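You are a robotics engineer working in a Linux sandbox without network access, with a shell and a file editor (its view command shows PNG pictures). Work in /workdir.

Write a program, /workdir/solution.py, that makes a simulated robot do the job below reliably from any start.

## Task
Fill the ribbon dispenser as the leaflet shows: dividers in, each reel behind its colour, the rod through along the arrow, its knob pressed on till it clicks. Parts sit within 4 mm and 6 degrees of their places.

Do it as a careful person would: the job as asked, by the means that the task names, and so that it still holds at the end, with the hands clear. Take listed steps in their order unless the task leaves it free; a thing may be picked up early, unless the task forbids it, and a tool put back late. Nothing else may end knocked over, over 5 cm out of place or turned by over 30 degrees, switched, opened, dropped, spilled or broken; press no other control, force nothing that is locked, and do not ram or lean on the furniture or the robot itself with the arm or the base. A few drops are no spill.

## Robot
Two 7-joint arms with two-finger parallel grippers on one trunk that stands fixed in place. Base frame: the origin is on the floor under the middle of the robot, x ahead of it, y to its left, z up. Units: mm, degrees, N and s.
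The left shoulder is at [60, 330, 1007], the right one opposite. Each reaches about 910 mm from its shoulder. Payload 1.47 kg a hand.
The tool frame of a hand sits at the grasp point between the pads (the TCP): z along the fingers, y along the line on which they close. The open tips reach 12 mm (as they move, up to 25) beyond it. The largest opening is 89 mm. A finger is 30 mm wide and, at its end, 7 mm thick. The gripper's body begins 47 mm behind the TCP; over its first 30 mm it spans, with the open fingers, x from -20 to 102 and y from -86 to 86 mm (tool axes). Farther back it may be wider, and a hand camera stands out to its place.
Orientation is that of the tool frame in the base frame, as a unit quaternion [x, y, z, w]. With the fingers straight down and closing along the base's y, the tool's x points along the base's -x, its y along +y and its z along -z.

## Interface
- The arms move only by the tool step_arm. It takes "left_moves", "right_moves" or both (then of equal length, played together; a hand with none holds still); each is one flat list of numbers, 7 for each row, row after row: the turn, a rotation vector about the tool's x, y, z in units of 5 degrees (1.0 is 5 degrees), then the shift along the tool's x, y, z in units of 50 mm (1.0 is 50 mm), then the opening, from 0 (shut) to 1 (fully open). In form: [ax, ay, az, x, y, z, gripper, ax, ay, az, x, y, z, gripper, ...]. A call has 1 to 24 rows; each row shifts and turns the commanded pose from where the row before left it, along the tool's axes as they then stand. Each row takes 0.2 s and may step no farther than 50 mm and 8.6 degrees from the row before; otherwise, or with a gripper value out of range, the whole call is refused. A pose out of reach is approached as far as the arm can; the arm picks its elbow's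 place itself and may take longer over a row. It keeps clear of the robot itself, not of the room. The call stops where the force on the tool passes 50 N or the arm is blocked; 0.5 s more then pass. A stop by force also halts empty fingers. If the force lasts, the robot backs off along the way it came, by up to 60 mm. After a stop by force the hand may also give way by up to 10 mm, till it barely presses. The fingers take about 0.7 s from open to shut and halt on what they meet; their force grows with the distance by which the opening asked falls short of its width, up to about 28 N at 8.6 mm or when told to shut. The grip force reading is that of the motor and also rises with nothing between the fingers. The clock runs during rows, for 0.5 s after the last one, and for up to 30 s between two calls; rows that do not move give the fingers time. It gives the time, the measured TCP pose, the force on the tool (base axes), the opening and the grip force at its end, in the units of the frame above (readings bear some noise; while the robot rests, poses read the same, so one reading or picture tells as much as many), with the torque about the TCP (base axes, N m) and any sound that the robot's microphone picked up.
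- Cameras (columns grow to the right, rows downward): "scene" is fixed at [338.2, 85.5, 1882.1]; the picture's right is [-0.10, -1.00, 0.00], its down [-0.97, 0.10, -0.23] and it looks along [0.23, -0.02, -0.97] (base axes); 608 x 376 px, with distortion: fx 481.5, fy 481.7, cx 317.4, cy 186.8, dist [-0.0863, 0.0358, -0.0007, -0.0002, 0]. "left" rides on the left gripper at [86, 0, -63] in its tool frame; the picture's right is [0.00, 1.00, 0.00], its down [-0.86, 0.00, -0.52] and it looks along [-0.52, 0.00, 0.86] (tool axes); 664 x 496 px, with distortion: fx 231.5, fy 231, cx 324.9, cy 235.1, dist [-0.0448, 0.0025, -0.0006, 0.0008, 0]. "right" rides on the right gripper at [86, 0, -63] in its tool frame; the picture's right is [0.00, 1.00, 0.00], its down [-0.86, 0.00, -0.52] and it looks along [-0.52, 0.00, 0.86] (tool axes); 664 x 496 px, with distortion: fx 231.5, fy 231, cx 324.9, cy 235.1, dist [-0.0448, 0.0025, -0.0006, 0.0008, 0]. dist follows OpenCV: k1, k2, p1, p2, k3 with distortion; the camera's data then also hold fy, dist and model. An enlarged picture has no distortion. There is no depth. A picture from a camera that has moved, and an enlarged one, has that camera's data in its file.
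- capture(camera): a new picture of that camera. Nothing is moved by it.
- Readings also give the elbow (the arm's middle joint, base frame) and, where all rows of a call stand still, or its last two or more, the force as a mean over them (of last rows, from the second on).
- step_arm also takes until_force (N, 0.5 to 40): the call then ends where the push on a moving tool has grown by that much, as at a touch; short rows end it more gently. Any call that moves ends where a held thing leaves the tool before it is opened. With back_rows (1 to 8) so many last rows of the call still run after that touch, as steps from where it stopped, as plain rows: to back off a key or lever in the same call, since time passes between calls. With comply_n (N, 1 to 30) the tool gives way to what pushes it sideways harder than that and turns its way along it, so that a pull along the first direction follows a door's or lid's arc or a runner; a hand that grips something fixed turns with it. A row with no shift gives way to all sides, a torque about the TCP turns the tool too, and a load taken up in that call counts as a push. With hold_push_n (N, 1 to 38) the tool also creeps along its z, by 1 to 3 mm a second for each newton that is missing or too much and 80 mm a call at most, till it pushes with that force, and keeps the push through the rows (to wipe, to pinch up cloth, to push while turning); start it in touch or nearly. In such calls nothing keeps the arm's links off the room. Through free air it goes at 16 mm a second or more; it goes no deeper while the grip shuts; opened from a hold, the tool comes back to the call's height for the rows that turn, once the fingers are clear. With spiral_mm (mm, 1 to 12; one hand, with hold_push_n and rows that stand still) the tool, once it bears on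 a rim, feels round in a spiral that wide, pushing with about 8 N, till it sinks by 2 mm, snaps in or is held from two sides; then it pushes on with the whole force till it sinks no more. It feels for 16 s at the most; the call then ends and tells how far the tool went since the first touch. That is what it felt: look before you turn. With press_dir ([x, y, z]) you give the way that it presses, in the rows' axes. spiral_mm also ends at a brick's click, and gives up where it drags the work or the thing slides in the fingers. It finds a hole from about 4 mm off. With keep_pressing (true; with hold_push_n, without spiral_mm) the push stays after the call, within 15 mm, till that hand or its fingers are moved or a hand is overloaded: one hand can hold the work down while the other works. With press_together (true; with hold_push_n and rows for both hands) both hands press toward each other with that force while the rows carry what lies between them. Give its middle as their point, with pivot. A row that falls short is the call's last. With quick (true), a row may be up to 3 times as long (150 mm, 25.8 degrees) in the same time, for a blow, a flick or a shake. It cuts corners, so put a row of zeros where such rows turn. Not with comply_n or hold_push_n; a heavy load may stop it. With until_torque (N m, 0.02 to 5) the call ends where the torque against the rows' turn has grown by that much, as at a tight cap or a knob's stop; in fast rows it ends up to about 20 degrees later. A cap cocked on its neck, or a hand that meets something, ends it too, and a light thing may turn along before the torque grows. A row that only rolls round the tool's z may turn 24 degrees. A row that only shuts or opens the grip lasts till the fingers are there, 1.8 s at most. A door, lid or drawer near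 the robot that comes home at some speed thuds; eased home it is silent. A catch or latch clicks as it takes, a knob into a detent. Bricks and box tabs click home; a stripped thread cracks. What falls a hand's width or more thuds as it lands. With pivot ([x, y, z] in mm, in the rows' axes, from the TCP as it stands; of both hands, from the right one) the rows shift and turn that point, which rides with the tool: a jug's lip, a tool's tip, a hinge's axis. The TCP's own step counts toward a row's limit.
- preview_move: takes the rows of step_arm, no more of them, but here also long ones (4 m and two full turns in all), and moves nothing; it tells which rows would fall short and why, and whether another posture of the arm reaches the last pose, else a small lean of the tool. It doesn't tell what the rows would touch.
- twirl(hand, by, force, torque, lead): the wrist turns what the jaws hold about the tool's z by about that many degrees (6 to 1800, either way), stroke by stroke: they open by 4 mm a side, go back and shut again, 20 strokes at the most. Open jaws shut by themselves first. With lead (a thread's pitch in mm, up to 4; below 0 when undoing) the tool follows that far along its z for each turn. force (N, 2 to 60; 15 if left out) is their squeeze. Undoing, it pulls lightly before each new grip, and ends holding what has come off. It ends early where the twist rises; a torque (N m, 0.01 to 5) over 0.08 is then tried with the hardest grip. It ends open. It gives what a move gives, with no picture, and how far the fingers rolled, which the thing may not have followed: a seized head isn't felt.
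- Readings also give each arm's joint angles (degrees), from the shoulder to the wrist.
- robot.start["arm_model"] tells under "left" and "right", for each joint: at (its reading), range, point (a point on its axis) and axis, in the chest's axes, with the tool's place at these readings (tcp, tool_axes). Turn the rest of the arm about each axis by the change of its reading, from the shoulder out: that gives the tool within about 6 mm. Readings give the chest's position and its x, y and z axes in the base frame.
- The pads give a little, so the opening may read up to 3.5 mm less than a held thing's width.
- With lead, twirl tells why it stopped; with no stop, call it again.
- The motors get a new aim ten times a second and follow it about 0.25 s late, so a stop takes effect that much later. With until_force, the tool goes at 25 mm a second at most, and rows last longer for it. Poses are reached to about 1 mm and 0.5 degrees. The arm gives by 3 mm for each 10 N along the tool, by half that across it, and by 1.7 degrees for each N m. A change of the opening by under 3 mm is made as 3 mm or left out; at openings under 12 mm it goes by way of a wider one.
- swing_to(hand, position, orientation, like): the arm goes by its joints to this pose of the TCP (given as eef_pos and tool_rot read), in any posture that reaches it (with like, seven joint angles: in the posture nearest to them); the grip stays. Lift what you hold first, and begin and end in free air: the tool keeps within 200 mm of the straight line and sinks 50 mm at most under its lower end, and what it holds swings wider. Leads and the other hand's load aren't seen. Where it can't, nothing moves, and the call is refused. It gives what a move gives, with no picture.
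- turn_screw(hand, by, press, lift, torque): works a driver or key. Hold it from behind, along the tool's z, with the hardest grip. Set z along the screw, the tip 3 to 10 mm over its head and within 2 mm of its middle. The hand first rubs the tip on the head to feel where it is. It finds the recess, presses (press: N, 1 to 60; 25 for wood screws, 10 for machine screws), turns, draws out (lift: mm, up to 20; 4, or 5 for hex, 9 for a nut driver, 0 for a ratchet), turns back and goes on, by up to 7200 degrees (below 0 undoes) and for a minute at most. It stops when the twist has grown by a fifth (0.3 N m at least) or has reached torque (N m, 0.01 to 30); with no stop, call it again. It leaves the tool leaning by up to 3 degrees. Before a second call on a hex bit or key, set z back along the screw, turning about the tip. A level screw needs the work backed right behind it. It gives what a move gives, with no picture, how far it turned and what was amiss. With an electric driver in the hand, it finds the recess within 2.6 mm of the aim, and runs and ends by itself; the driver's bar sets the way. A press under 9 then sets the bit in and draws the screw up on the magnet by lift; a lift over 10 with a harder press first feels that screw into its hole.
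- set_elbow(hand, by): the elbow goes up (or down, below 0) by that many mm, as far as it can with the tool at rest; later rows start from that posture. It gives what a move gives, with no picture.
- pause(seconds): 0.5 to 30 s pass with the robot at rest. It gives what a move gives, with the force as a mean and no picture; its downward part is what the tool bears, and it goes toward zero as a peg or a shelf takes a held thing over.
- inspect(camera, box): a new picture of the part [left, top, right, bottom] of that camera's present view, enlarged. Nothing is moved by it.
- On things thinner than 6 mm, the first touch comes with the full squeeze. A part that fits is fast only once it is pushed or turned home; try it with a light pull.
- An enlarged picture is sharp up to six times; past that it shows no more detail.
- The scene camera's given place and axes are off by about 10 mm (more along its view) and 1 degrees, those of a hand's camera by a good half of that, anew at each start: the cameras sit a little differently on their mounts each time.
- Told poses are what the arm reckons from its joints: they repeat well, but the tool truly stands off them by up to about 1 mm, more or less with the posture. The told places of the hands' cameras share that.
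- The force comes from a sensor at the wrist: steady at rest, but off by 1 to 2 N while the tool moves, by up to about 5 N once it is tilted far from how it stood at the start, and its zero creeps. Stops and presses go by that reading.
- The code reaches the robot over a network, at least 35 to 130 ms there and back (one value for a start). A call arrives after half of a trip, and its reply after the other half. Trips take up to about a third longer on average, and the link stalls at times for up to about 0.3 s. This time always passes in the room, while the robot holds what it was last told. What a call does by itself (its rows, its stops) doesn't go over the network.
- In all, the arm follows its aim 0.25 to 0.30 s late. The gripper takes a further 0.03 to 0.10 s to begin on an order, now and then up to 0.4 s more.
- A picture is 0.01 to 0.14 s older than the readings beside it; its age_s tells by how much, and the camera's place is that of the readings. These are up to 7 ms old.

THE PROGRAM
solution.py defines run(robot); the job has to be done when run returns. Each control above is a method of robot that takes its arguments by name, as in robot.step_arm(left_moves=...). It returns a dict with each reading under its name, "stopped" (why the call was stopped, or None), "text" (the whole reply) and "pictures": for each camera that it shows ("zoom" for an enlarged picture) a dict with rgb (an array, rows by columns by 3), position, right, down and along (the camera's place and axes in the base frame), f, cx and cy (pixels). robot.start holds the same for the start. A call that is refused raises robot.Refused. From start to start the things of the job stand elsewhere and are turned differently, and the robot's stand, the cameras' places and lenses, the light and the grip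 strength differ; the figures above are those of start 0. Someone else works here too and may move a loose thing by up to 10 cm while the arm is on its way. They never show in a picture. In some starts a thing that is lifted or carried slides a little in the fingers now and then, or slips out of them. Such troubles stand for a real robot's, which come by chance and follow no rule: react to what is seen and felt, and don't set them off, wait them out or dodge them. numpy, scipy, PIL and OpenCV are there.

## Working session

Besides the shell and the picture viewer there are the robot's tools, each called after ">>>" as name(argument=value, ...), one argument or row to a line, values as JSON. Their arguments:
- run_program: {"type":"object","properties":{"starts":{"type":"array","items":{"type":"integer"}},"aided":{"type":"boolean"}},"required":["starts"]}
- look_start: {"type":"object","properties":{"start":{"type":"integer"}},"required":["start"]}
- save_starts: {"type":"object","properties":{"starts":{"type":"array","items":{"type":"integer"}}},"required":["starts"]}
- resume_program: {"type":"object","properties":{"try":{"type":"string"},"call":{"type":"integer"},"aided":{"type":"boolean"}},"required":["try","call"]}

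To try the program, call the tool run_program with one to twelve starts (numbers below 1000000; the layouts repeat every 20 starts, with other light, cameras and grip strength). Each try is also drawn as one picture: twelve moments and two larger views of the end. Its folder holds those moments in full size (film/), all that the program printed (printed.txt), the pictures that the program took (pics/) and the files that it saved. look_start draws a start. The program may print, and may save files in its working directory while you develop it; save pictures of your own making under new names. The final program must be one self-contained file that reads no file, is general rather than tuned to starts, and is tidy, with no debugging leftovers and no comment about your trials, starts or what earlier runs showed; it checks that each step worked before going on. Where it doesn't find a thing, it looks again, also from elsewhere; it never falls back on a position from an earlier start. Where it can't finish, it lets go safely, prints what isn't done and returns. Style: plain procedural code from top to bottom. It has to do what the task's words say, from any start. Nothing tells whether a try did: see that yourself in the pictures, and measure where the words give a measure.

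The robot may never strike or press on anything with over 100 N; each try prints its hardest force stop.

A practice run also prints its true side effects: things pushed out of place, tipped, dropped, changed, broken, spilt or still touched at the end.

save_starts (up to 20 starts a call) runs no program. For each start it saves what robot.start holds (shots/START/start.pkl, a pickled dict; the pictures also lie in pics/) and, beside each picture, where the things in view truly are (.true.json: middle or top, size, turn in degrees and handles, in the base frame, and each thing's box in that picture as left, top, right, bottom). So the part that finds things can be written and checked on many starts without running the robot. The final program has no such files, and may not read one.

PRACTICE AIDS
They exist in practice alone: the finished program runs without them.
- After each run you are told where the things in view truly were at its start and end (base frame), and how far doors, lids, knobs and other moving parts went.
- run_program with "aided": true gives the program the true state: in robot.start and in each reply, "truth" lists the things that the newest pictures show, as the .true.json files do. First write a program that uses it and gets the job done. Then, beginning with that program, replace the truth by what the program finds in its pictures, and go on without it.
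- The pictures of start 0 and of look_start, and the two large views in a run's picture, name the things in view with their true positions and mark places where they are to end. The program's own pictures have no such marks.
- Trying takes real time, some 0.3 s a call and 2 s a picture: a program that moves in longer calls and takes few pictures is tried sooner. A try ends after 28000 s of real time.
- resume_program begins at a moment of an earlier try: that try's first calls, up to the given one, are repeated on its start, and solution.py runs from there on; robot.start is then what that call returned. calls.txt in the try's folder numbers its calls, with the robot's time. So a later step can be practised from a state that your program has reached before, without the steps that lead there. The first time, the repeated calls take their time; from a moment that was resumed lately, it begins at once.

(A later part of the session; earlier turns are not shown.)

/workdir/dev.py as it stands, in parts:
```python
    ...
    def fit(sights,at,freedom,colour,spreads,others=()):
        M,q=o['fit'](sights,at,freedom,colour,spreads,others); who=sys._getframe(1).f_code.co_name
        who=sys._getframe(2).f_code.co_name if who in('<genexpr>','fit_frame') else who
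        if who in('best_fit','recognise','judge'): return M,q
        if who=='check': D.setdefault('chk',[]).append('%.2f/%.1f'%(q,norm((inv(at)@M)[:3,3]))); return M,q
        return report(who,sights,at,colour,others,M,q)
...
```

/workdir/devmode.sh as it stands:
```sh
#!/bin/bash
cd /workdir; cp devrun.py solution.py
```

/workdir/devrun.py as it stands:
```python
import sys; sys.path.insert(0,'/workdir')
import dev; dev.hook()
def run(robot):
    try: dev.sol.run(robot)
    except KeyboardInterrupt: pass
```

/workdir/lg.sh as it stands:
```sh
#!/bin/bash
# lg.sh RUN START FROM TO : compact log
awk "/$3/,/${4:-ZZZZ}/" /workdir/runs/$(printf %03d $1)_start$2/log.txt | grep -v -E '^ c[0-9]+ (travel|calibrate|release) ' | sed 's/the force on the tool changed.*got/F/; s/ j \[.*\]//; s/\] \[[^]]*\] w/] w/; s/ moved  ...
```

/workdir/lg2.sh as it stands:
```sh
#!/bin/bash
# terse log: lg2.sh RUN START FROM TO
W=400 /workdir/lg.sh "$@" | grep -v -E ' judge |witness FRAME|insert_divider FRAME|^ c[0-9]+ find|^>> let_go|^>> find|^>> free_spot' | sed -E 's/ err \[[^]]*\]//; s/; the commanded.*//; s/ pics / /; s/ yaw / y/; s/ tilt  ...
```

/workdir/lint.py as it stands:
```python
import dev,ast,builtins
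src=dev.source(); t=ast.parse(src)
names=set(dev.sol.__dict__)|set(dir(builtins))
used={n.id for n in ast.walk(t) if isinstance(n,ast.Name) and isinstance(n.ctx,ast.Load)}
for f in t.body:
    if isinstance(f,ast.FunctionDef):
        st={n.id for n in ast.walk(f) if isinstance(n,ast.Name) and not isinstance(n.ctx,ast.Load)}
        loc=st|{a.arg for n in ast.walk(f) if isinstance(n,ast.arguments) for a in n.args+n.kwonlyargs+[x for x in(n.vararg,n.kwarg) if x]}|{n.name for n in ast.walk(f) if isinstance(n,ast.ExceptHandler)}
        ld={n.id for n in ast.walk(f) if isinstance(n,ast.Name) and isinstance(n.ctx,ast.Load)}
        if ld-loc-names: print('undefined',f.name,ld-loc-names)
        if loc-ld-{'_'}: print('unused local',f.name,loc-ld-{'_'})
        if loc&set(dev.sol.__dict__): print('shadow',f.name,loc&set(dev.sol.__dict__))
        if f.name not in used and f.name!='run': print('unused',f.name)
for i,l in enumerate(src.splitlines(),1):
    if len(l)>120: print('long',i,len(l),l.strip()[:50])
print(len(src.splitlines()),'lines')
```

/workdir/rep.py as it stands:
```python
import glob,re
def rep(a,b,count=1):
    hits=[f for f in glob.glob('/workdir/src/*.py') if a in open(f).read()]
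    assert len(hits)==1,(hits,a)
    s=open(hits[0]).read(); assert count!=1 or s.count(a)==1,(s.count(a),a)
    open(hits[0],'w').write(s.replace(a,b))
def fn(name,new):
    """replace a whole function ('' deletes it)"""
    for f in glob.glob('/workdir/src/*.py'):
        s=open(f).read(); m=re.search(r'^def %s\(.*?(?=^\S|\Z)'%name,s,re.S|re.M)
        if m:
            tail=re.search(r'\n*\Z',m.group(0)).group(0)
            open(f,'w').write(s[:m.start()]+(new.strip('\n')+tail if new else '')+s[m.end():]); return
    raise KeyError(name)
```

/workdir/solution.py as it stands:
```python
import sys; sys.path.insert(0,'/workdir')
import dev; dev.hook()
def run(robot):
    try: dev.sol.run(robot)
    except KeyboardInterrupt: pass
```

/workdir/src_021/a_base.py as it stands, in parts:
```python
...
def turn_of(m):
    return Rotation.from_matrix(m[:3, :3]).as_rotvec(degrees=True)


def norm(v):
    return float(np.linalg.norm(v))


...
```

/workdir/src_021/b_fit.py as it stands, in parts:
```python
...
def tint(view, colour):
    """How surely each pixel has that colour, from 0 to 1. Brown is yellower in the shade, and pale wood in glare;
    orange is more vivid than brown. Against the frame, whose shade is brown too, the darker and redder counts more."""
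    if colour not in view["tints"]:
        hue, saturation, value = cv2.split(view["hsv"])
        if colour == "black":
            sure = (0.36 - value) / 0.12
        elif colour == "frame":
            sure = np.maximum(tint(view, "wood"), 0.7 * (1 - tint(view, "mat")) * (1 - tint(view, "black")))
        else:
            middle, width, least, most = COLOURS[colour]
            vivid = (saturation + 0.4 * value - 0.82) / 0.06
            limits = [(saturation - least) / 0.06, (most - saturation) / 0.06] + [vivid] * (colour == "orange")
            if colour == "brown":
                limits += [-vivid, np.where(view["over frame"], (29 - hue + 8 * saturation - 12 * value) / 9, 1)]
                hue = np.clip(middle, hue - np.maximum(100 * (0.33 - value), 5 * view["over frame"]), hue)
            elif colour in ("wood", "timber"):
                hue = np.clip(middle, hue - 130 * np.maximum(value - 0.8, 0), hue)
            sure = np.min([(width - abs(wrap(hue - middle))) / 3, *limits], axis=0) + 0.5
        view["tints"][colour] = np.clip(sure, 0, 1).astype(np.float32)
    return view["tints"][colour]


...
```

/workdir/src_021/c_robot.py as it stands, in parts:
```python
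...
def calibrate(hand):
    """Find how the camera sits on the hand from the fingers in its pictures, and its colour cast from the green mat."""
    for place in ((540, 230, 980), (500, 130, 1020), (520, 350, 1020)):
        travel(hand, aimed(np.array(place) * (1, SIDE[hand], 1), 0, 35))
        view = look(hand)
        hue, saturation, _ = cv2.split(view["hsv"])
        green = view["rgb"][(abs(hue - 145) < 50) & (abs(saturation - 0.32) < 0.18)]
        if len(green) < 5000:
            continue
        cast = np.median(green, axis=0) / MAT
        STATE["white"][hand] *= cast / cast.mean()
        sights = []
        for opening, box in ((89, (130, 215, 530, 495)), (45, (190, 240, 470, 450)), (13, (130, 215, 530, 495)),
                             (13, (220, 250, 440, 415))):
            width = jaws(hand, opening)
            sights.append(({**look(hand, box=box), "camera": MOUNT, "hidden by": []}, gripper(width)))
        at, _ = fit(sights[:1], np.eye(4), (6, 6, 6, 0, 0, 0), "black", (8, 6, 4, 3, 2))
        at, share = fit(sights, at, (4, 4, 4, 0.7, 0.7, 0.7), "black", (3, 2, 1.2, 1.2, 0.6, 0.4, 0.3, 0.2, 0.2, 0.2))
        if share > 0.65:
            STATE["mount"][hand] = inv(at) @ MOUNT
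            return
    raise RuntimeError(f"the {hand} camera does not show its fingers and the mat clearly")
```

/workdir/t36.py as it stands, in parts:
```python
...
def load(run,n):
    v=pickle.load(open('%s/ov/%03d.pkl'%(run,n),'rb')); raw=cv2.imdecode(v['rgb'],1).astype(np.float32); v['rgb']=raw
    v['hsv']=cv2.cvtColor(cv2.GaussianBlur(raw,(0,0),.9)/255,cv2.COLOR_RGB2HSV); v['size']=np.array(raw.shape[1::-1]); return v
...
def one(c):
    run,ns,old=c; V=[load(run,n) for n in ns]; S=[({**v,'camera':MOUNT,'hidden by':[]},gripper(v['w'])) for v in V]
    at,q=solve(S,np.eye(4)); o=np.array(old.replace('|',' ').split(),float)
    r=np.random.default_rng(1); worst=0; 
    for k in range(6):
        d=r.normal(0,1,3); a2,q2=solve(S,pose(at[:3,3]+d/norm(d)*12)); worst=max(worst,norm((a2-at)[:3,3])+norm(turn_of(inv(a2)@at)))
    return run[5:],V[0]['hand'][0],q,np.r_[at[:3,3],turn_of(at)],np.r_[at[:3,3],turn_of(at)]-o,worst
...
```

View /workdir/my/a.jpg

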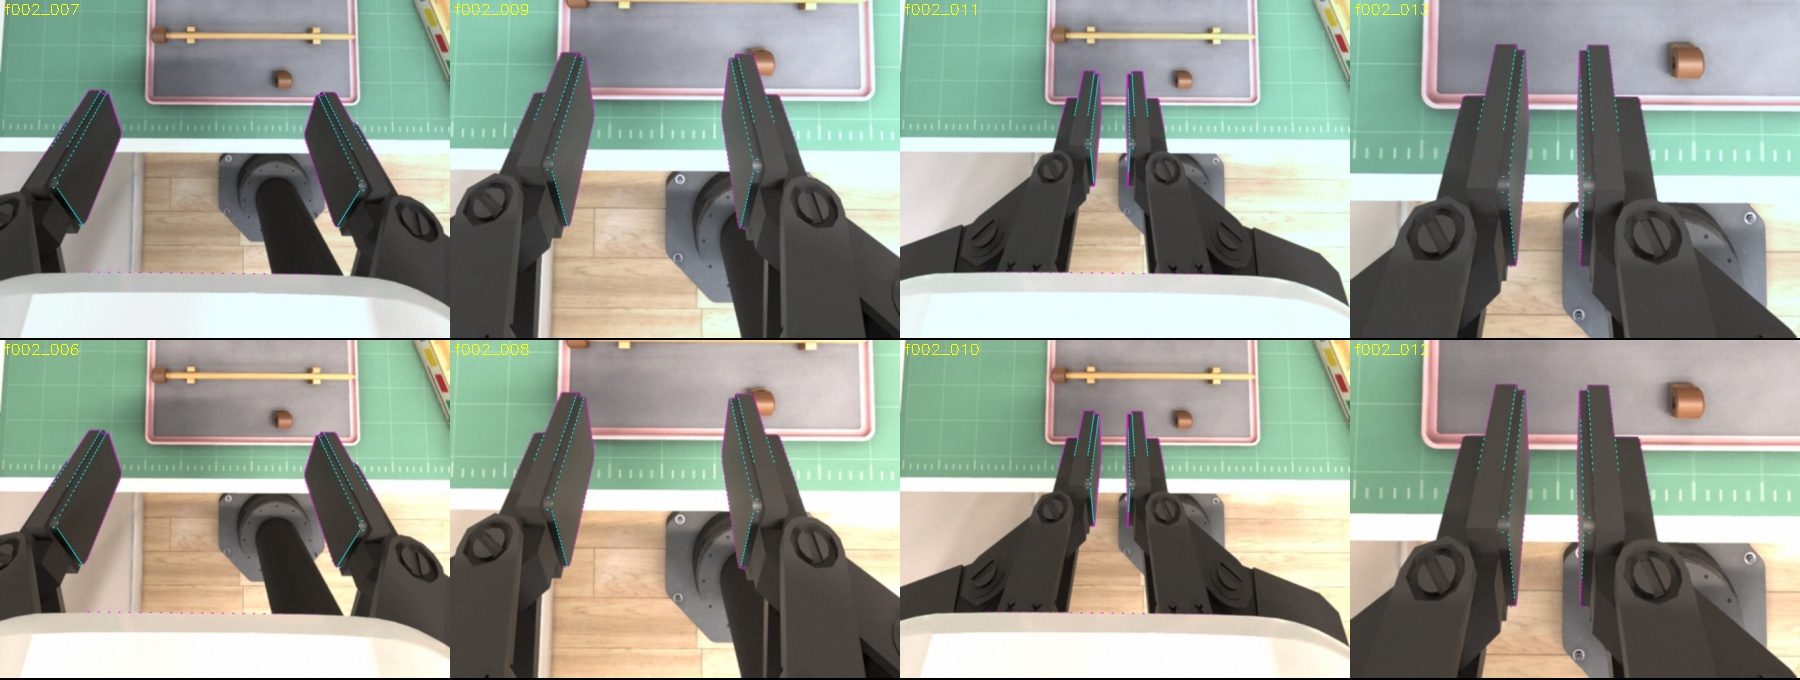

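```bash
cd /workdir; python - <<'E'
from rep import *
rep('''at, _ = fit(sights[:1], np.eye(4),''','''at, _ = fit(sights[:3], np.eye(4),''')
rep('''        if share > 0.65:
            STATE["mount"]''','''        if share > 0.6 and norm(turn_of(at)) < 2.3:
            STATE["mount"]''')
rep('''        if colour == "black":
            sure = (0.36 - value) / 0.12
''','''        if colour == "black":
            sure = (0.36 - value) / 0.12
        elif colour == "finger":
            sure = (1.3 * np.percentile(value, 8) + 0.18 - value) / 0.12
''')
rep('(6, 6, 6, 0, 0, 0), "black"','(6, 6, 6, 0, 0, 0), "finger"')
rep('0.7, 0.7, 0.7), "black", (3, 2, 1.2, 1.2, 0.6, 0.4, 0.3, 0.2, 0.2, 0.2))','0.7, 0.7, 0.7), "finger", (3, 2, 1.2, 1.2, 0.6, 0.4, 0.3, 0.2, 0.2, 0.2))')
E
python lint.py; sed -i "s/'black'/'finger'/g; s/raw=cv2.imdecode(v\['rgb'\],1).astype(np.float32)/raw=np.minimum(cv2.imdecode(v['rgb'],1).astype(np.float32)*float(os.environ.get('G',1)),255)/; s/range(6)/range(2)/" t36.py; for g in 1 1.3 0.7; do G=$g python t36.py; done
```

```text
1531 lines
118 sd [4.28 2.75 5.31 0.27 0.41 0.32] max [13.54  6.93 12.36  0.66  1.07  0.68] max turn 1.1279973868945243
diff med [-0.   -0.    0.   -0.    0.   -0.01] mad [0.03 0.02 0.02 0.02 0.03 0.02] q [0.79 0.83 0.94]
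021_start5 l q0.81 [0.55 2.47 4.17 0.37 0.1  0.61] [-0.05 -0.03 -0.63  0.07  3.6  -0.09] 0.00
118 sd [4.28 2.75 5.31 0.27 0.4  0.32] max [13.54  6.93 12.39  0.66  1.06  0.67] max turn 1.1154131101424538
diff med [-0.    0.   -0.   -0.   -0.01 -0.01] mad [0.03 0.03 0.02 0.02 0.03 0.02] q [0.77 0.86 0.93]
021_start5 l q0.84 [0.55 2.47 4.17 0.38 0.09 0.61] [-0.05 -0.03 -0.63  0.08  3.59 -0.09] 0.00
118 sd [4.28 2.76 5.31 0.27 0.41 0.32] max [13.53  6.93 12.36  0.66  1.08  0.69] max turn 1.1331778887198634
diff med [ 0.   -0.    0.   -0.    0.   -0.01] mad [0.03 0.02 0.02 0.02 0.03 0.02] q [0.76 0.79 0.93]
021_start5 l q0.77 [0.56 2.47 4.18 0.36 0.12 0.62] [-0.04 -0.03 -0.62  0.06  3.62 -0.08] 0.00
```

```bash
cd /workdir; grep -c ">> nudge" runs/021*/log.txt; for s in 1 3 0 10 8 19; do echo "== $s"; grep -A60 "INJECT" runs/021_start$s/log.txt | grep "<< find\|>> take\|>> nudge\|PRINT\|put_down$\|>> check" | cut -c1-80 | head -14 | tr '\n' ';'; echo; done
```

```text
runs/021_start0/log.txt:0
runs/021_start1/log.txt:0
runs/021_start10/log.txt:1
runs/021_start16/log.txt:0
runs/021_start19/log.txt:0
runs/021_start3/log.txt:0
runs/021_start5/log.txt:0
runs/021_start8/log.txt:0
== 1
PRINT Trouble: the divider 2 slipped out.;>> check left;<< find [490.8 -84.1 761.0|104.7 74.3 179.1];>> take left divider 2;<< find [388.1 -86.6 742.6|16.8 89.7 -178.3];>> take left divider 2;
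== 3
PRINT Trouble: the divider 1 slipped out.;>> check left;<< find [490.5 -202.2 778.8|1.3 0.1 90.1];>> take left divider 1;PRINT Trouble: the divider 1 slipped out.;>> check left;<< find [486.7 -201.5 778.7|6.6 -2.6 -89.8];>> take left divider 1;>> check left;<< find [636.5 84.3 770.5|0.2 0.1 90.0];>> take left divider 2;
== 0
PRINT Trouble: the divider 5 slipped out.;>> check left;<< find [537.2 101.8 778.9|6.1 -0.5 -90.4];>> take left divider 5;>> check left;
== 10
PRINT Trouble: the divider 1 slipped out.;>> check left;<< find [536.3 -46.7 785.7|20.2 -0.1 91.5];>> take left divider 1;>> check left;<< find [582.5 237.6 770.5|-0.9 0.2 88.6];>> take left divider 2;PRINT Trouble: the divider 2 slipped out.;>> check left;<< find [545.6 38.8 772.3|-167.4 0.7 -90.3];>> nudge;<< find [552.0 52.6 762.0|89.1 71.6 0.6];>> take left divider 2;
== 8
PRINT Trouble: the divider 1 slipped out.;>> check left;<< find [543.3 -141.9 783.8|20.5 1.1 -81.9];>> take left divider 1;>> check left;<< find [685.8 133.0 770.6|0.0 0.1 89.9];>> take left divider 2;
== 19
PRINT Trouble: the divider 2 slipped out.;>> check left;<< find [544.0 18.4 779.4|90.1 -0.1 -89.5];>> take left divider 2;PRINT Trouble: the divider 2 slipped out.;>> check left;<< find [568.9 -2.8 766.2|70.7 64.0 -10.9];>> take left divider 2;PRINT Trouble: the fingers did not shut on the divider 2.;>> check left;<< find [564.9 -25.1 761.8|75.4 69.3 -10.3];>> take left divider 2;
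```

```bash
cd /workdir; echo '{"seed":2,"divider":0.1,"reel":0.2,"rod":0.45,"knob":0.45,"lift":0.7,"carry":1,"end":0.3,"max":1}' > inject.json; ./devmode.sh
```

```text
(no output)
```

>>> run_program(
  starts=[5,15,2,6,7,9,11,13],
  aided=true,
)

```text
start 5: the program ran to its end; ended at 1094 s after 652 calls; force stops 0; side effects: none; picture: runs/022_start5/film.png
truly, at the start (base frame, mm): dispenser frame middle [461.0, -109.0, 768.0], turned -173.0 degrees; ribbon divider middle [537.0, 276.0, 768.0], turned -90.0 degrees; ribbon divider middle [537.0, 228.0, 768.0], turned -90.0 degrees; ribbon divider middle [537.0, 180.0, 768.0], turned -90.0 degrees; ribbon divider middle [537.0, 132.0, 768.0], turned -90.0 degrees; ribbon divider middle [537.0, 84.0, 768.0], turned -90.0 degrees; blue satin reel middle [510.0, -401.0, 771.0], turned 176.0 degrees; yellow satin reel middle [395.0, -468.0, 771.0], turned 176.0 degrees; red satin reel middle [405.0, -318.0, 771.0], turned 176.0 degrees; green satin reel middle [515.0, -326.0, 771.0], turned 176.0 degrees; purple satin reel middle [505.0, -475.0, 771.0], turned 176.0 degrees; orange satin reel middle [400.0, -393.0, 771.0], turned 176.0 degrees; ribbon rod middle [444.0, 180.0, 763.0], turned 0.0 degrees; rod end knob middle [385.0, 140.0, 762.0], turned -82.0 degrees; pink parts tray middle [485.0, 180.0, 752.0], turned -90.0 degrees; ribbon dispenser leaflet middle [763.0, -103.0, 873.0], turned -87.0 degrees
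truly, at the end (base frame, mm): dispenser frame middle [495.0, -105.0, 768.0], turned -90.0 degrees; ribbon divider middle [495.0, -28.0, 773.0], turned -90.0 degrees; ribbon divider middle [495.0, -104.0, 773.0], turned -90.0 degrees; ribbon divider middle [495.0, -66.0, 773.0], turned -90.0 degrees; ribbon divider middle [495.0, -180.0, 773.0], turned -90.0 degrees; ribbon divider middle [496.0, -142.0, 773.0], turned -90.0 degrees; blue satin reel middle [494.0, -10.0, 776.0], turned 0.0 degrees; yellow satin reel middle [495.0, -49.0, 776.0], turned -180.0 degrees; red satin reel middle [495.0, -87.0, 776.0], turned 0.0 degrees; green satin reel middle [495.0, -124.0, 776.0], turned 0.0 degrees; purple satin reel middle [495.0, -163.0, 776.0], turned 0.0 degrees; orange satin reel middle [495.0, -200.0, 776.0], turned 0.0 degrees; ribbon rod middle [495.0, -101.0, 775.0], turned 0.0 degrees; rod end knob middle [494.0, -234.0, 775.0], turned 0.0 degrees; white reel tray middle [471.0, -398.0, 746.0], turned -94.0 degrees; pink parts tray middle [485.0, 183.0, 752.0], turned -89.0 degrees
Trouble: the frame slipped out.
(injected drop: divider)
Trouble: the divider 5 slipped out.
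(injected drop: reel)
Trouble: the yellow reel slipped out.
Trouble: the yellow reel is not where it was.
(injected drop: knob)
Trouble: the knob slipped out.
The dispenser is filled.

start 15: the program ran to its end; ended at 1120 s after 642 calls; force stops 0; side effects: none; picture: runs/022_start15/film.png
truly, at the start (base frame, mm): dispenser frame middle [582.0, -122.0, 768.0], turned -160.0 degrees; ribbon divider middle [687.0, 276.0, 768.0], turned -90.0 degrees; ribbon divider middle [687.0, 228.0, 768.0], turned -90.0 degrees; ribbon divider middle [687.0, 180.0, 768.0], turned -90.0 degrees; ribbon divider middle [687.0, 132.0, 768.0], turned -90.0 degrees; ribbon divider middle [687.0, 84.0, 768.0], turned -90.0 degrees; blue satin reel middle [671.0, -393.0, 771.0], turned 178.0 degrees; yellow satin reel middle [558.0, -463.0, 771.0], turned 178.0 degrees; red satin reel middle [564.0, -314.0, 771.0], turned 178.0 degrees; green satin reel middle [674.0, -318.0, 771.0], turned 178.0 degrees; purple satin reel middle [668.0, -468.0, 771.0], turned 178.0 degrees; orange satin reel middle [561.0, -388.0, 771.0], turned 178.0 degrees; ribbon rod middle [594.0, 180.0, 763.0], turned 0.0 degrees; rod end knob middle [535.0, 140.0, 762.0], turned -82.0 degrees; pink parts tray middle [635.0, 180.0, 752.0], turned -90.0 degrees; white reel tray middle [631.0, -391.0, 746.0], turned -92.0 degrees
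truly, at the end (base frame, mm): dispenser frame middle [537.0, -98.0, 768.0], turned -90.0 degrees; ribbon divider middle [538.0, -22.0, 773.0], turned -90.0 degrees; ribbon divider middle [537.0, -60.0, 773.0], turned -90.0 degrees; ribbon divider middle [537.0, -136.0, 773.0], turned -90.0 degrees; ribbon divider middle [537.0, -174.0, 773.0], turned -90.0 degrees; ribbon divider middle [537.0, -98.0, 773.0], turned -90.0 degrees; blue satin reel middle [540.0, -3.0, 776.0], turned -180.0 degrees; yellow satin reel middle [538.0, -41.0, 776.0], turned 180.0 degrees; red satin reel middle [538.0, -79.0, 776.0], turned 180.0 degrees; green satin reel middle [538.0, -117.0, 776.0], turned 180.0 degrees; purple satin reel middle [538.0, -155.0, 776.0], turned 180.0 degrees; orange satin reel middle [538.0, -193.0, 776.0], turned -180.0 degrees; ribbon rod middle [537.0, -96.0, 775.0], turned 0.0 degrees; rod end knob middle [536.0, -229.0, 775.0], turned 0.0 degrees; white reel tray middle [631.0, -391.0, 746.0], turned -92.0 degrees; pink parts tray middle [635.0, 179.0, 752.0], turned -90.0 degrees
(injected drop: reel)
Trouble: the blue reel slipped out.
(injected drop: rod)
Trouble: the rod slipped out.
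The dispenser is filled.

start 2: the program ran to its end; ended at 1175 s after 660 calls; force stops 0; side effects: none; picture: runs/022_start2/film.png
truly, at the start (base frame, mm): dispenser frame middle [521.0, 53.0, 768.0], turned -1.0 degrees; ribbon divider middle [587.0, 426.0, 768.0], turned -90.0 degrees; ribbon divider middle [587.0, 378.0, 768.0], turned -90.0 degrees; ribbon divider middle [587.0, 330.0, 768.0], turned -90.0 degrees; ribbon divider middle [587.0, 282.0, 768.0], turned -90.0 degrees; ribbon divider middle [587.0, 234.0, 768.0], turned -90.0 degrees; blue satin reel middle [557.0, -260.0, 771.0], turned -180.0 degrees; yellow satin reel middle [447.0, -335.0, 771.0], turned -180.0 degrees; red satin reel middle [447.0, -185.0, 771.0], turned -180.0 degrees; green satin reel middle [557.0, -185.0, 771.0], turned -180.0 degrees; purple satin reel middle [557.0, -335.0, 771.0], turned -180.0 degrees; orange satin reel middle [447.0, -260.0, 771.0], turned -180.0 degrees; ribbon rod middle [494.0, 330.0, 763.0], turned 0.0 degrees; rod end knob middle [435.0, 290.0, 762.0], turned -82.0 degrees; white reel tray middle [517.0, -260.0, 746.0], turned -90.0 degrees; pink parts tray middle [535.0, 330.0, 752.0], turned -90.0 degrees
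truly, at the end (base frame, mm): dispenser frame middle [545.0, 44.0, 768.0], turned -90.0 degrees; ribbon divider middle [545.0, 120.0, 773.0], turned -90.0 degrees; ribbon divider middle [545.0, 44.0, 773.0], turned -91.0 degrees; ribbon divider middle [545.0, 82.0, 773.0], turned -90.0 degrees; ribbon divider middle [544.0, -32.0, 773.0], turned -90.0 degrees; ribbon divider middle [544.0, 6.0, 773.0], turned -90.0 degrees; blue satin reel middle [544.0, 138.0, 776.0], turned 0.0 degrees; yellow satin reel middle [546.0, 100.0, 776.0], turned 0.0 degrees; red satin reel middle [546.0, 63.0, 776.0], turned -1.0 degrees; green satin reel middle [546.0, 24.0, 776.0], turned 0.0 degrees; purple satin reel middle [545.0, -15.0, 776.0], turned 0.0 degrees; orange satin reel middle [544.0, -52.0, 776.0], turned -1.0 degrees; ribbon rod middle [544.0, 46.0, 775.0], turned 0.0 degrees; rod end knob middle [544.0, -86.0, 775.0], turned 0.0 degrees; pink parts tray middle [535.0, 330.0, 752.0], turned -90.0 degrees; white reel tray middle [519.0, -260.0, 746.0], turned -90.0 degrees
(injected drop: reel)
Trouble: the yellow reel slipped out.
(injected drop: knob)
Trouble: the knob slipped out.
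Trouble: the knob slipped out.
The dispenser is filled.

start 6: the program ran to its end; ended at 966 s after 573 calls; force stops 0; side effects: none; picture: runs/022_start6/film.png
truly, at the start (base frame, mm): dispenser frame middle [566.0, -27.0, 768.0], turned 117.0 degrees; ribbon divider middle [637.0, 376.0, 768.0], turned -90.0 degrees; ribbon divider middle [637.0, 328.0, 768.0], turned -90.0 degrees; ribbon divider middle [637.0, 280.0, 768.0], turned -90.0 degrees; ribbon divider middle [637.0, 232.0, 768.0], turned -90.0 degrees; ribbon divider middle [637.0, 184.0, 768.0], turned -90.0 degrees; blue satin reel middle [620.0, -310.0, 771.0], turned -180.0 degrees; yellow satin reel middle [510.0, -385.0, 771.0], turned -180.0 degrees; red satin reel middle [510.0, -235.0, 771.0], turned -180.0 degrees; green satin reel middle [620.0, -235.0, 771.0], turned -180.0 degrees; purple satin reel middle [620.0, -385.0, 771.0], turned -180.0 degrees; orange satin reel middle [510.0, -310.0, 771.0], turned -180.0 degrees; ribbon rod middle [544.0, 280.0, 763.0], turned 0.0 degrees; rod end knob middle [485.0, 240.0, 762.0], turned -82.0 degrees; pink parts tray middle [585.0, 280.0, 752.0], turned -90.0 degrees; white reel tray middle [580.0, -310.0, 746.0], turned -90.0 degrees
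truly, at the end (base frame, mm): dispenser frame middle [592.0, -6.0, 768.0], turned -90.0 degrees; ribbon divider middle [591.0, -6.0, 773.0], turned -89.0 degrees; ribbon divider middle [591.0, 32.0, 773.0], turned -90.0 degrees; ribbon divider middle [591.0, 70.0, 773.0], turned -90.0 degrees; ribbon divider middle [592.0, -82.0, 773.0], turned -90.0 degrees; ribbon divider middle [592.0, -43.0, 773.0], turned -90.0 degrees; blue satin reel middle [590.0, 89.0, 776.0], turned 0.0 degrees; yellow satin reel middle [592.0, 50.0, 776.0], turned -180.0 degrees; red satin reel middle [592.0, 12.0, 776.0], turned 0.0 degrees; green satin reel middle [593.0, -25.0, 776.0], turned 0.0 degrees; purple satin reel middle [592.0, -63.0, 776.0], turned 0.0 degrees; orange satin reel middle [593.0, -101.0, 776.0], turned 0.0 degrees; ribbon rod middle [591.0, -3.0, 775.0], turned 0.0 degrees; rod end knob middle [592.0, -136.0, 775.0], turned 1.0 degrees; white reel tray middle [580.0, -310.0, 746.0], turned -90.0 degrees; pink parts tray middle [585.0, 280.0, 752.0], turned -90.0 degrees
(injected drop: divider)
Trouble: the divider 2 slipped out.
(injected drop: reel)
Trouble: the blue reel slipped out.
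(injected drop: rod)
Trouble: the rod slipped out.
The dispenser is filled.

start 7: the program ran to its end; ended at 1311 s after 794 calls; force stops 0; side effects: none; picture: runs/022_start7/film.png
truly, at the start (base frame, mm): dispenser frame middle [638.0, -136.0, 768.0], turned -31.0 degrees; ribbon divider middle [737.0, 276.0, 768.0], turned -90.0 degrees; ribbon divider middle [737.0, 228.0, 768.0], turned -90.0 degrees; ribbon divider middle [737.0, 180.0, 768.0], turned -90.0 degrees; ribbon divider middle [737.0, 132.0, 768.0], turned -90.0 degrees; ribbon divider middle [737.0, 84.0, 768.0], turned -90.0 degrees; blue satin reel middle [732.0, -396.0, 771.0], turned -179.0 degrees; yellow satin reel middle [624.0, -473.0, 771.0], turned -179.0 degrees; red satin reel middle [620.0, -323.0, 771.0], turned -179.0 degrees; green satin reel middle [730.0, -321.0, 771.0], turned -179.0 degrees; purple satin reel middle [734.0, -471.0, 771.0], turned -179.0 degrees; orange satin reel middle [622.0, -398.0, 771.0], turned -179.0 degrees; ribbon rod middle [644.0, 180.0, 763.0], turned 0.0 degrees; rod end knob middle [585.0, 140.0, 762.0], turned -82.0 degrees
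truly, at the end (base frame, mm): dispenser frame middle [588.0, -90.0, 768.0], turned -90.0 degrees; ribbon divider middle [588.0, -51.0, 773.0], turned -90.0 degrees; ribbon divider middle [588.0, -127.0, 773.0], turned -90.0 degrees; ribbon divider middle [589.0, -14.0, 773.0], turned -90.0 degrees; ribbon divider middle [587.0, -165.0, 773.0], turned -90.0 degrees; ribbon divider middle [587.0, -90.0, 773.0], turned -90.0 degrees; blue satin reel middle [592.0, 6.0, 776.0], turned 0.0 degrees; yellow satin reel middle [588.0, -32.0, 776.0], turned 0.0 degrees; red satin reel middle [588.0, -70.0, 776.0], turned 0.0 degrees; green satin reel middle [588.0, -109.0, 776.0], turned 0.0 degrees; purple satin reel middle [587.0, -147.0, 776.0], turned 0.0 degrees; orange satin reel middle [587.0, -184.0, 776.0], turned 0.0 degrees; ribbon rod middle [587.0, -87.0, 775.0], turned 0.0 degrees; rod end knob middle [587.0, -220.0, 775.0], turned 0.0 degrees; white reel tray middle [695.0, -398.0, 746.0], turned -89.0 degrees; pink parts tray middle [685.0, 180.0, 752.0], turned -90.0 degrees
Trouble: the divider 2 slipped out.
Trouble: the divider 4 slipped out.
(injected drop: divider)
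Trouble: the divider 4 slipped out.
(injected drop: reel)
Trouble: the blue reel slipped out.
(injected drop: knob)
Trouble: the knob slipped out.
(injected drop: rod)
Trouble: the rod slipped out.
Trouble: the knob slipped out.
Trouble: the fingers did not shut on the knob.
Trouble: the knob's ends are not to be seen.
The dispenser is filled.

start 9: the program ran to its end; ended at 1257 s after 698 calls; force stops 0; side effects: none; picture: runs/022_start9/film.png
truly, at the start (base frame, mm): dispenser frame middle [488.0, -119.0, 768.0], turned -76.0 degrees; ribbon divider middle [539.0, 276.0, 768.0], turned -91.0 degrees; ribbon divider middle [538.0, 228.0, 768.0], turned -91.0 degrees; ribbon divider middle [537.0, 180.0, 768.0], turned -91.0 degrees; ribbon divider middle [536.0, 132.0, 768.0], turned -91.0 degrees; ribbon divider middle [535.0, 84.0, 768.0], turned -91.0 degrees; blue satin reel middle [508.0, -399.0, 771.0], turned -178.0 degrees; yellow satin reel middle [400.0, -477.0, 771.0], turned -178.0 degrees; red satin reel middle [396.0, -327.0, 771.0], turned -178.0 degrees; green satin reel middle [506.0, -324.0, 771.0], turned -178.0 degrees; purple satin reel middle [510.0, -474.0, 771.0], turned -178.0 degrees; orange satin reel middle [398.0, -402.0, 771.0], turned -178.0 degrees; ribbon rod middle [444.0, 181.0, 763.0], turned -1.0 degrees; rod end knob middle [384.0, 143.0, 762.0], turned -83.0 degrees; pink parts tray middle [485.0, 181.0, 752.0], turned -91.0 degrees; white reel tray middle [468.0, -400.0, 746.0], turned -88.0 degrees
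truly, at the end (base frame, mm): dispenser frame middle [498.0, -114.0, 768.0], turned -90.0 degrees; ribbon divider middle [498.0, -76.0, 773.0], turned -90.0 degrees; ribbon divider middle [498.0, -39.0, 773.0], turned -90.0 degrees; ribbon divider middle [498.0, -152.0, 773.0], turned -90.0 degrees; ribbon divider middle [498.0, -190.0, 773.0], turned -90.0 degrees; ribbon divider middle [498.0, -114.0, 773.0], turned -90.0 degrees; blue satin reel middle [500.0, -18.0, 776.0], turned -180.0 degrees; yellow satin reel middle [498.0, -57.0, 776.0], turned 0.0 degrees; red satin reel middle [498.0, -94.0, 776.0], turned -180.0 degrees; green satin reel middle [498.0, -133.0, 776.0], turned 180.0 degrees; purple satin reel middle [499.0, -171.0, 776.0], turned 0.0 degrees; orange satin reel middle [498.0, -208.0, 776.0], turned 0.0 degrees; ribbon rod middle [498.0, -112.0, 775.0], turned 0.0 degrees; rod end knob middle [501.0, -253.0, 749.0], turned -88.0 degrees; white reel tray middle [469.0, -401.0, 746.0], turned -89.0 degrees; pink parts tray middle [484.0, 181.0, 752.0], turned -91.0 degrees
(injected drop: divider)
Trouble: the divider 5 slipped out.
Trouble: the divider 5 did not get to its place.
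(injected drop: reel)
Trouble: the yellow reel slipped out.
(injected drop: knob)
Trouble: the knob slipped out.
Trouble: the fingers met something beside the knob.
Trouble: the fingers met something beside the knob.
Trouble: the fingers met something beside the knob.
Trouble: the fingers met something beside the knob.
Trouble: the fingers met something beside the knob.
Trouble: the fingers met something beside the knob.
Trouble: the fingers met something beside the knob.
Stopped: the knob does not go into its place. Not done: knob.

start 11: the program ran to its end; ended at 945 s after 543 calls; force stops 0; side effects: none; picture: runs/022_start11/film.png
truly, at the start (base frame, mm): dispenser frame middle [509.0, -53.0, 768.0], turned 50.0 degrees; ribbon divider middle [637.0, 326.0, 768.0], turned -90.0 degrees; ribbon divider middle [637.0, 278.0, 768.0], turned -90.0 degrees; ribbon divider middle [637.0, 230.0, 768.0], turned -90.0 degrees; ribbon divider middle [637.0, 182.0, 768.0], turned -90.0 degrees; ribbon divider middle [637.0, 134.0, 768.0], turned -90.0 degrees; blue satin reel middle [634.0, -337.0, 771.0], turned 180.0 degrees; yellow satin reel middle [524.0, -412.0, 771.0], turned 180.0 degrees; red satin reel middle [525.0, -262.0, 771.0], turned 180.0 degrees; green satin reel middle [635.0, -262.0, 771.0], turned 180.0 degrees; purple satin reel middle [634.0, -412.0, 771.0], turned 180.0 degrees; orange satin reel middle [524.0, -337.0, 771.0], turned 180.0 degrees; ribbon rod middle [544.0, 230.0, 763.0], turned 0.0 degrees; rod end knob middle [485.0, 190.0, 762.0], turned -82.0 degrees; pink parts tray middle [585.0, 230.0, 752.0], turned -90.0 degrees; white reel tray middle [594.0, -337.0, 746.0], turned -90.0 degrees
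truly, at the end (base frame, mm): dispenser frame middle [592.0, -46.0, 768.0], turned -89.0 degrees; ribbon divider middle [592.0, -8.0, 773.0], turned -89.0 degrees; ribbon divider middle [591.0, 29.0, 773.0], turned -90.0 degrees; ribbon divider middle [592.0, -46.0, 773.0], turned -90.0 degrees; ribbon divider middle [592.0, -122.0, 773.0], turned -89.0 degrees; ribbon divider middle [592.0, -84.0, 773.0], turned -90.0 degrees; blue satin reel middle [592.0, 49.0, 776.0], turned 1.0 degrees; yellow satin reel middle [590.0, 10.0, 776.0], turned 1.0 degrees; red satin reel middle [591.0, -28.0, 776.0], turned 0.0 degrees; green satin reel middle [591.0, -66.0, 776.0], turned 1.0 degrees; purple satin reel middle [593.0, -105.0, 776.0], turned 1.0 degrees; orange satin reel middle [592.0, -143.0, 776.0], turned 0.0 degrees; ribbon rod middle [591.0, -44.0, 775.0], turned 0.0 degrees; rod end knob middle [592.0, -177.0, 775.0], turned 1.0 degrees; white reel tray middle [596.0, -337.0, 746.0], turned -90.0 degrees; pink parts tray middle [585.0, 229.0, 752.0], turned -90.0 degrees
(injected drop: divider)
Trouble: the divider 2 slipped out.
(injected drop: reel)
Trouble: the green reel slipped out.
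The dispenser is filled.

start 13: the program ran to its end; ended at 1411 s after 801 calls; force stops 0; side effects: none; picture: runs/022_start13/film.png
truly, at the start (base frame, mm): dispenser frame middle [513.0, -79.0, 768.0], turned -40.0 degrees; ribbon divider middle [637.0, 326.0, 768.0], turned -90.0 degrees; ribbon divider middle [637.0, 278.0, 768.0], turned -90.0 degrees; ribbon divider middle [637.0, 230.0, 768.0], turned -90.0 degrees; ribbon divider middle [637.0, 182.0, 768.0], turned -90.0 degrees; ribbon divider middle [637.0, 134.0, 768.0], turned -90.0 degrees; blue satin reel middle [616.0, -354.0, 771.0], turned 176.0 degrees; yellow satin reel middle [501.0, -421.0, 771.0], turned 176.0 degrees; red satin reel middle [511.0, -272.0, 771.0], turned 176.0 degrees; green satin reel middle [621.0, -279.0, 771.0], turned 176.0 degrees; purple satin reel middle [611.0, -429.0, 771.0], turned 176.0 degrees; orange satin reel middle [506.0, -347.0, 771.0], turned 176.0 degrees; ribbon rod middle [544.0, 230.0, 763.0], turned 0.0 degrees; rod end knob middle [485.0, 190.0, 762.0], turned -82.0 degrees; white reel tray middle [576.0, -351.0, 746.0], turned -94.0 degrees; pink parts tray middle [585.0, 230.0, 752.0], turned -90.0 degrees
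truly, at the end (base frame, mm): dispenser frame middle [594.0, -53.0, 768.0], turned -90.0 degrees; ribbon divider middle [594.0, 23.0, 773.0], turned -89.0 degrees; ribbon divider middle [594.0, -15.0, 773.0], turned -89.0 degrees; ribbon divider middle [594.0, -53.0, 773.0], turned -90.0 degrees; ribbon divider middle [594.0, -129.0, 773.0], turned -90.0 degrees; ribbon divider middle [594.0, -91.0, 773.0], turned -90.0 degrees; blue satin reel middle [595.0, 43.0, 776.0], turned -180.0 degrees; yellow satin reel middle [594.0, 4.0, 776.0], turned 180.0 degrees; red satin reel middle [594.0, -34.0, 776.0], turned -180.0 degrees; green satin reel middle [595.0, -72.0, 776.0], turned 0.0 degrees; purple satin reel middle [594.0, -111.0, 776.0], turned 1.0 degrees; orange satin reel middle [594.0, -148.0, 776.0], turned 0.0 degrees; ribbon rod middle [594.0, -51.0, 775.0], turned 0.0 degrees; rod end knob middle [594.0, -184.0, 775.0], turned -178.0 degrees; white reel tray middle [576.0, -351.0, 746.0], turned -94.0 degrees; pink parts tray middle [592.0, 227.0, 752.0], turned -89.0 degrees
(injected drop: divider)
Trouble: the divider 4 slipped out.
(injected drop: reel)
Trouble: the blue reel slipped out.
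Trouble: the green reel does not go down between the dividers.
Trouble: the green reel does not go down between the dividers.
(injected drop: rod)
Trouble: the rod slipped out.
(injected drop: knob)
Trouble: the knob slipped out.
The dispenser is filled.
```

```bash
cd /workdir; W=150 ./lg2.sh 22 9 'INJECT knob' | head -48; python - <<'E'
import glob,re,numpy as np
R=[];Dv=[]
for f in sorted(glob.glob('/workdir/runs/01[678]_*/log.txt')+glob.glob('/workdir/runs/022_*/log.txt')):
    L=[l.split()[3:] for l in open(f) if l.startswith('<< check')]
    for l in L:
        v=[tuple(map(float,a.split('/'))) for a in l]
        R+=[(d,q,f[14:-8],k) for k,(q,d) in enumerate(v[5:11]) if q>.45]; Dv+=[d for q,d in v[:5] if q>.45]
d=np.array([r[0] for r in R]); print(len(d),np.percentile(d,[50,90,97,99,100]),np.percentile(Dv,[50,90,97,99,100]))
from collections import defaultdict
G=defaultdict(list)
for d,q,f,k in R: G[f,k].append(d)
for k,v in G.items():
    if max(v)>2.4: print(k,v)
E
```

```text
INJECT knob carry 555
 ! call 555 injected []
 c555 carry r: [ 500. -282.3 837.4] h90 w 0 F [0, -0.4, 0.6] STOP
 c556 carry r: [ 500. -282.3 837.4] h90 w 0 F [0, -0.4, 0.6] 
PRINT Trouble: the knob slipped out.
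>> check right
 TRUE 563 rod end knob [501, -253, 749] -88 0 was [384. 143. 762.]
<< check 12 0.82/0.3 0.90/0.3 0.84/0.3 0.90/0.5 0.90/0.3 0.78/2.5 0.80/1.1 0.77/1.6 0.66/1.3 0.69/1.1 0.69/1.2 0.38/1 0.17/0.6
>> press_knob knob
 fit136 recognise KNOB [567] q1.00 [500.3 -252.9 750.6|-43 89.9 -28] vs [-0.7 0.1 1.6] y-88 t0
 fit137 recognise KNOB [567, 569] q0.98 [500 -253.1 749.5|-128.9 89.8 -60] vs [-1. -0.1 0.5] y-88 t0
<< find [500 -253.1 749.5|-128.9 89.8 -60]
>> face_hole knob
<< face_hole [500 -253.1 749.5|-128.9 89.8 -60]
<< free_spot None
<< free_spot [388 -196 750.9|0 0 -70]
>> take right knob
 fit138 review KNOB [572] q0.91 [500.8 -252.9 748.9|49.3 89.9 -50.7] vs [-0.2 0.1 -0.1] y-88 t0
 c573 take r: [ 497.2 -270.3 802.8] h80 w 34.4 F [0.1, -0.4, 0.8] 
 ! call 574 stopped in row 5 (right hand): F []
 c574 take r: [ 497.6 -270.4 773.5] h80 w 34.4 F [0.5, 0, 0.8] STOP
PRINT Trouble: the fingers met something beside the knob.
>> check right
<< check 12 0.78/0.4 0.94/0.3 0.83/0.3 0.90/0.5 0.94/0.3 0.76/2.5 0.81/1.1 0.76/1.6 0.68/1.4 0.70/1 0.74/1.2 0.40/0.9 0.16/0.7
>> press_knob knob
 fit140 recognise KNOB [586] q0.93 [500.4 -252.4 750.8|-12.1 89.9 -12.1] vs [-0.6 0.6 1.8] y-88 t0
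 fit141 recognise KNOB [586, 588] q0.98 [500.4 -252.9 748.1|-42.2 89.9 -44.4] vs [-0.6 0.1 -0.9] y-88 t0
<< find [500.4 -252.9 748.1|-42.2 89.9 -44.4]
>> face_hole knob
<< face_hole [500.4 -252.9 748.1|-42.2 89.9 -44.4]
<< free_spot [388 -196 750.9|0 0 -74.4]
>> take right knob
 fit142 review KNOB [591] q0.66 [500.2 -253.2 749|126.2 89.8 21] vs [-0.8 -0.2 -0. ] y-88 t0
 c592 take r: [ 497. -267.1 807. ] h-105 w 34.8 F [0.1, -0.6, 0.8] 
 ! call 593 stopped in row 5 (right hand): F []
 c593 take r: [ 497.1 -267.1 781.5] h-105 w 34.8 F [0.3, -1, 1.9] STOP
PRINT Trouble: the fingers met something beside the knob.
>> check right
<< check 12 0.78/0.4 0.94/0.3 0.85/0.3 0.89/0.5 0.91/0.3 0.78/2.5 0.84/1.1 0.80/1.6 0.67/1.3 0.68/1 0.75/2 0.42/1 0.13/1.6
>> press_knob knob
 fit144 recognise KNOB [605] q0.97 [500.7 -253.2 746.2|44.1 90 44.1] vs [-0.3 -0.2 -2.8] y-88 t0
 fit145 recognise KNOB [605, 607] q0.94 [500.1 -253 747.2|-31.1 89.9 -29.9] vs [-0.9 -0. -1.8] y-88 t0
<< find [500.1 -253 747.2|-31.1 89.9 -29.9]
>> face_hole knob
<< face_hole [500.1 -253 747.2|-31.1 89.9 -29.9]
<< free_spot [388 -196 749.5|-31.1 89.9 -149.9]
>> take right knob
 fit146 review KNOB [610] q0.95 [500.4 -253.7 747.6|-21.4 89.9 -20.2] vs [-0.6 -0.7 -1.4] y-88 t0
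803 [1.2   2.3   5.3   6.196 6.4  ] [0.4 0.7 3.2 3.4 5.5]
('016_start17', 0) [1.2, 1.4, 1.6, 0.7, 1.7, 1.5, 4.6]
('016_start17', 1) [1.2, 1.2, 1.3, 1.2, 1.2, 5.4]
('016_start17', 2) [0.8, 0.9, 0.9, 0.9, 6.0]
('016_start17', 3) [1.2, 1.3, 1.3, 5.4]
('016_start17', 4) [1.3, 1.5, 3.3]
('016_start6', 0) [0.8, 1.1, 1.2, 1.0, 1.1, 1.3, 1.0, 5.3, 5.1, 5.2, 5.4, 5.1, 5.3, 5.3, 5.4, 5.2]
('016_start6', 1) [1.6, 1.7, 1.7, 1.7, 1.7, 1.4, 5.4, 5.3, 5.4, 5.1, 5.0, 4.9, 5.1, 5.3]
('016_start6', 2) [0.8, 0.8, 0.8, 0.8, 1.0, 6.3, 6.3, 6.3, 6.2, 6.2, 6.3, 6.3, 6.4, 6.2]
('016_start6', 3) [0.8, 0.7, 0.7, 0.8, 5.3, 5.2, 4.8, 5.3, 5.3, 5.3, 5.6, 5.2]
('016_start6', 4) [1.0, 1.0, 1.1, 5.1, 5.1, 5.1, 5.1, 5.0, 5.2, 5.1, 5.1, 5.0]
('016_start6', 5) [1.1, 1.1, 2.3, 2.5, 2.2, 2.1, 2.3, 2.7, 2.6, 2.6, 2.7]
('022_start2', 0) [1.1, 1.0, 1.0, 0.9, 0.9, 1.0, 1.0, 2.9, 1.2, 1.0, 0.9]
('022_start2', 3) [1.4, 1.3, 1.4, 2.5, 1.4, 1.3, 1.2]
('022_start2', 4) [1.4, 1.4, 2.5, 1.4, 1.5, 1.7]
('022_start7', 0) [3.3, 3.3, 3.3, 3.3, 3.3, 3.3, 3.1, 3.1, 2.9, 3.1, 3.1, 3.1, 3.3]
('022_start9', 0) [2.2, 2.1, 2.1, 2.2, 2.2, 2.3, 2.3, 2.1, 2.5, 2.5, 2.5, 2.5, 2.4, 2.6, 2.5, 2.5]
```

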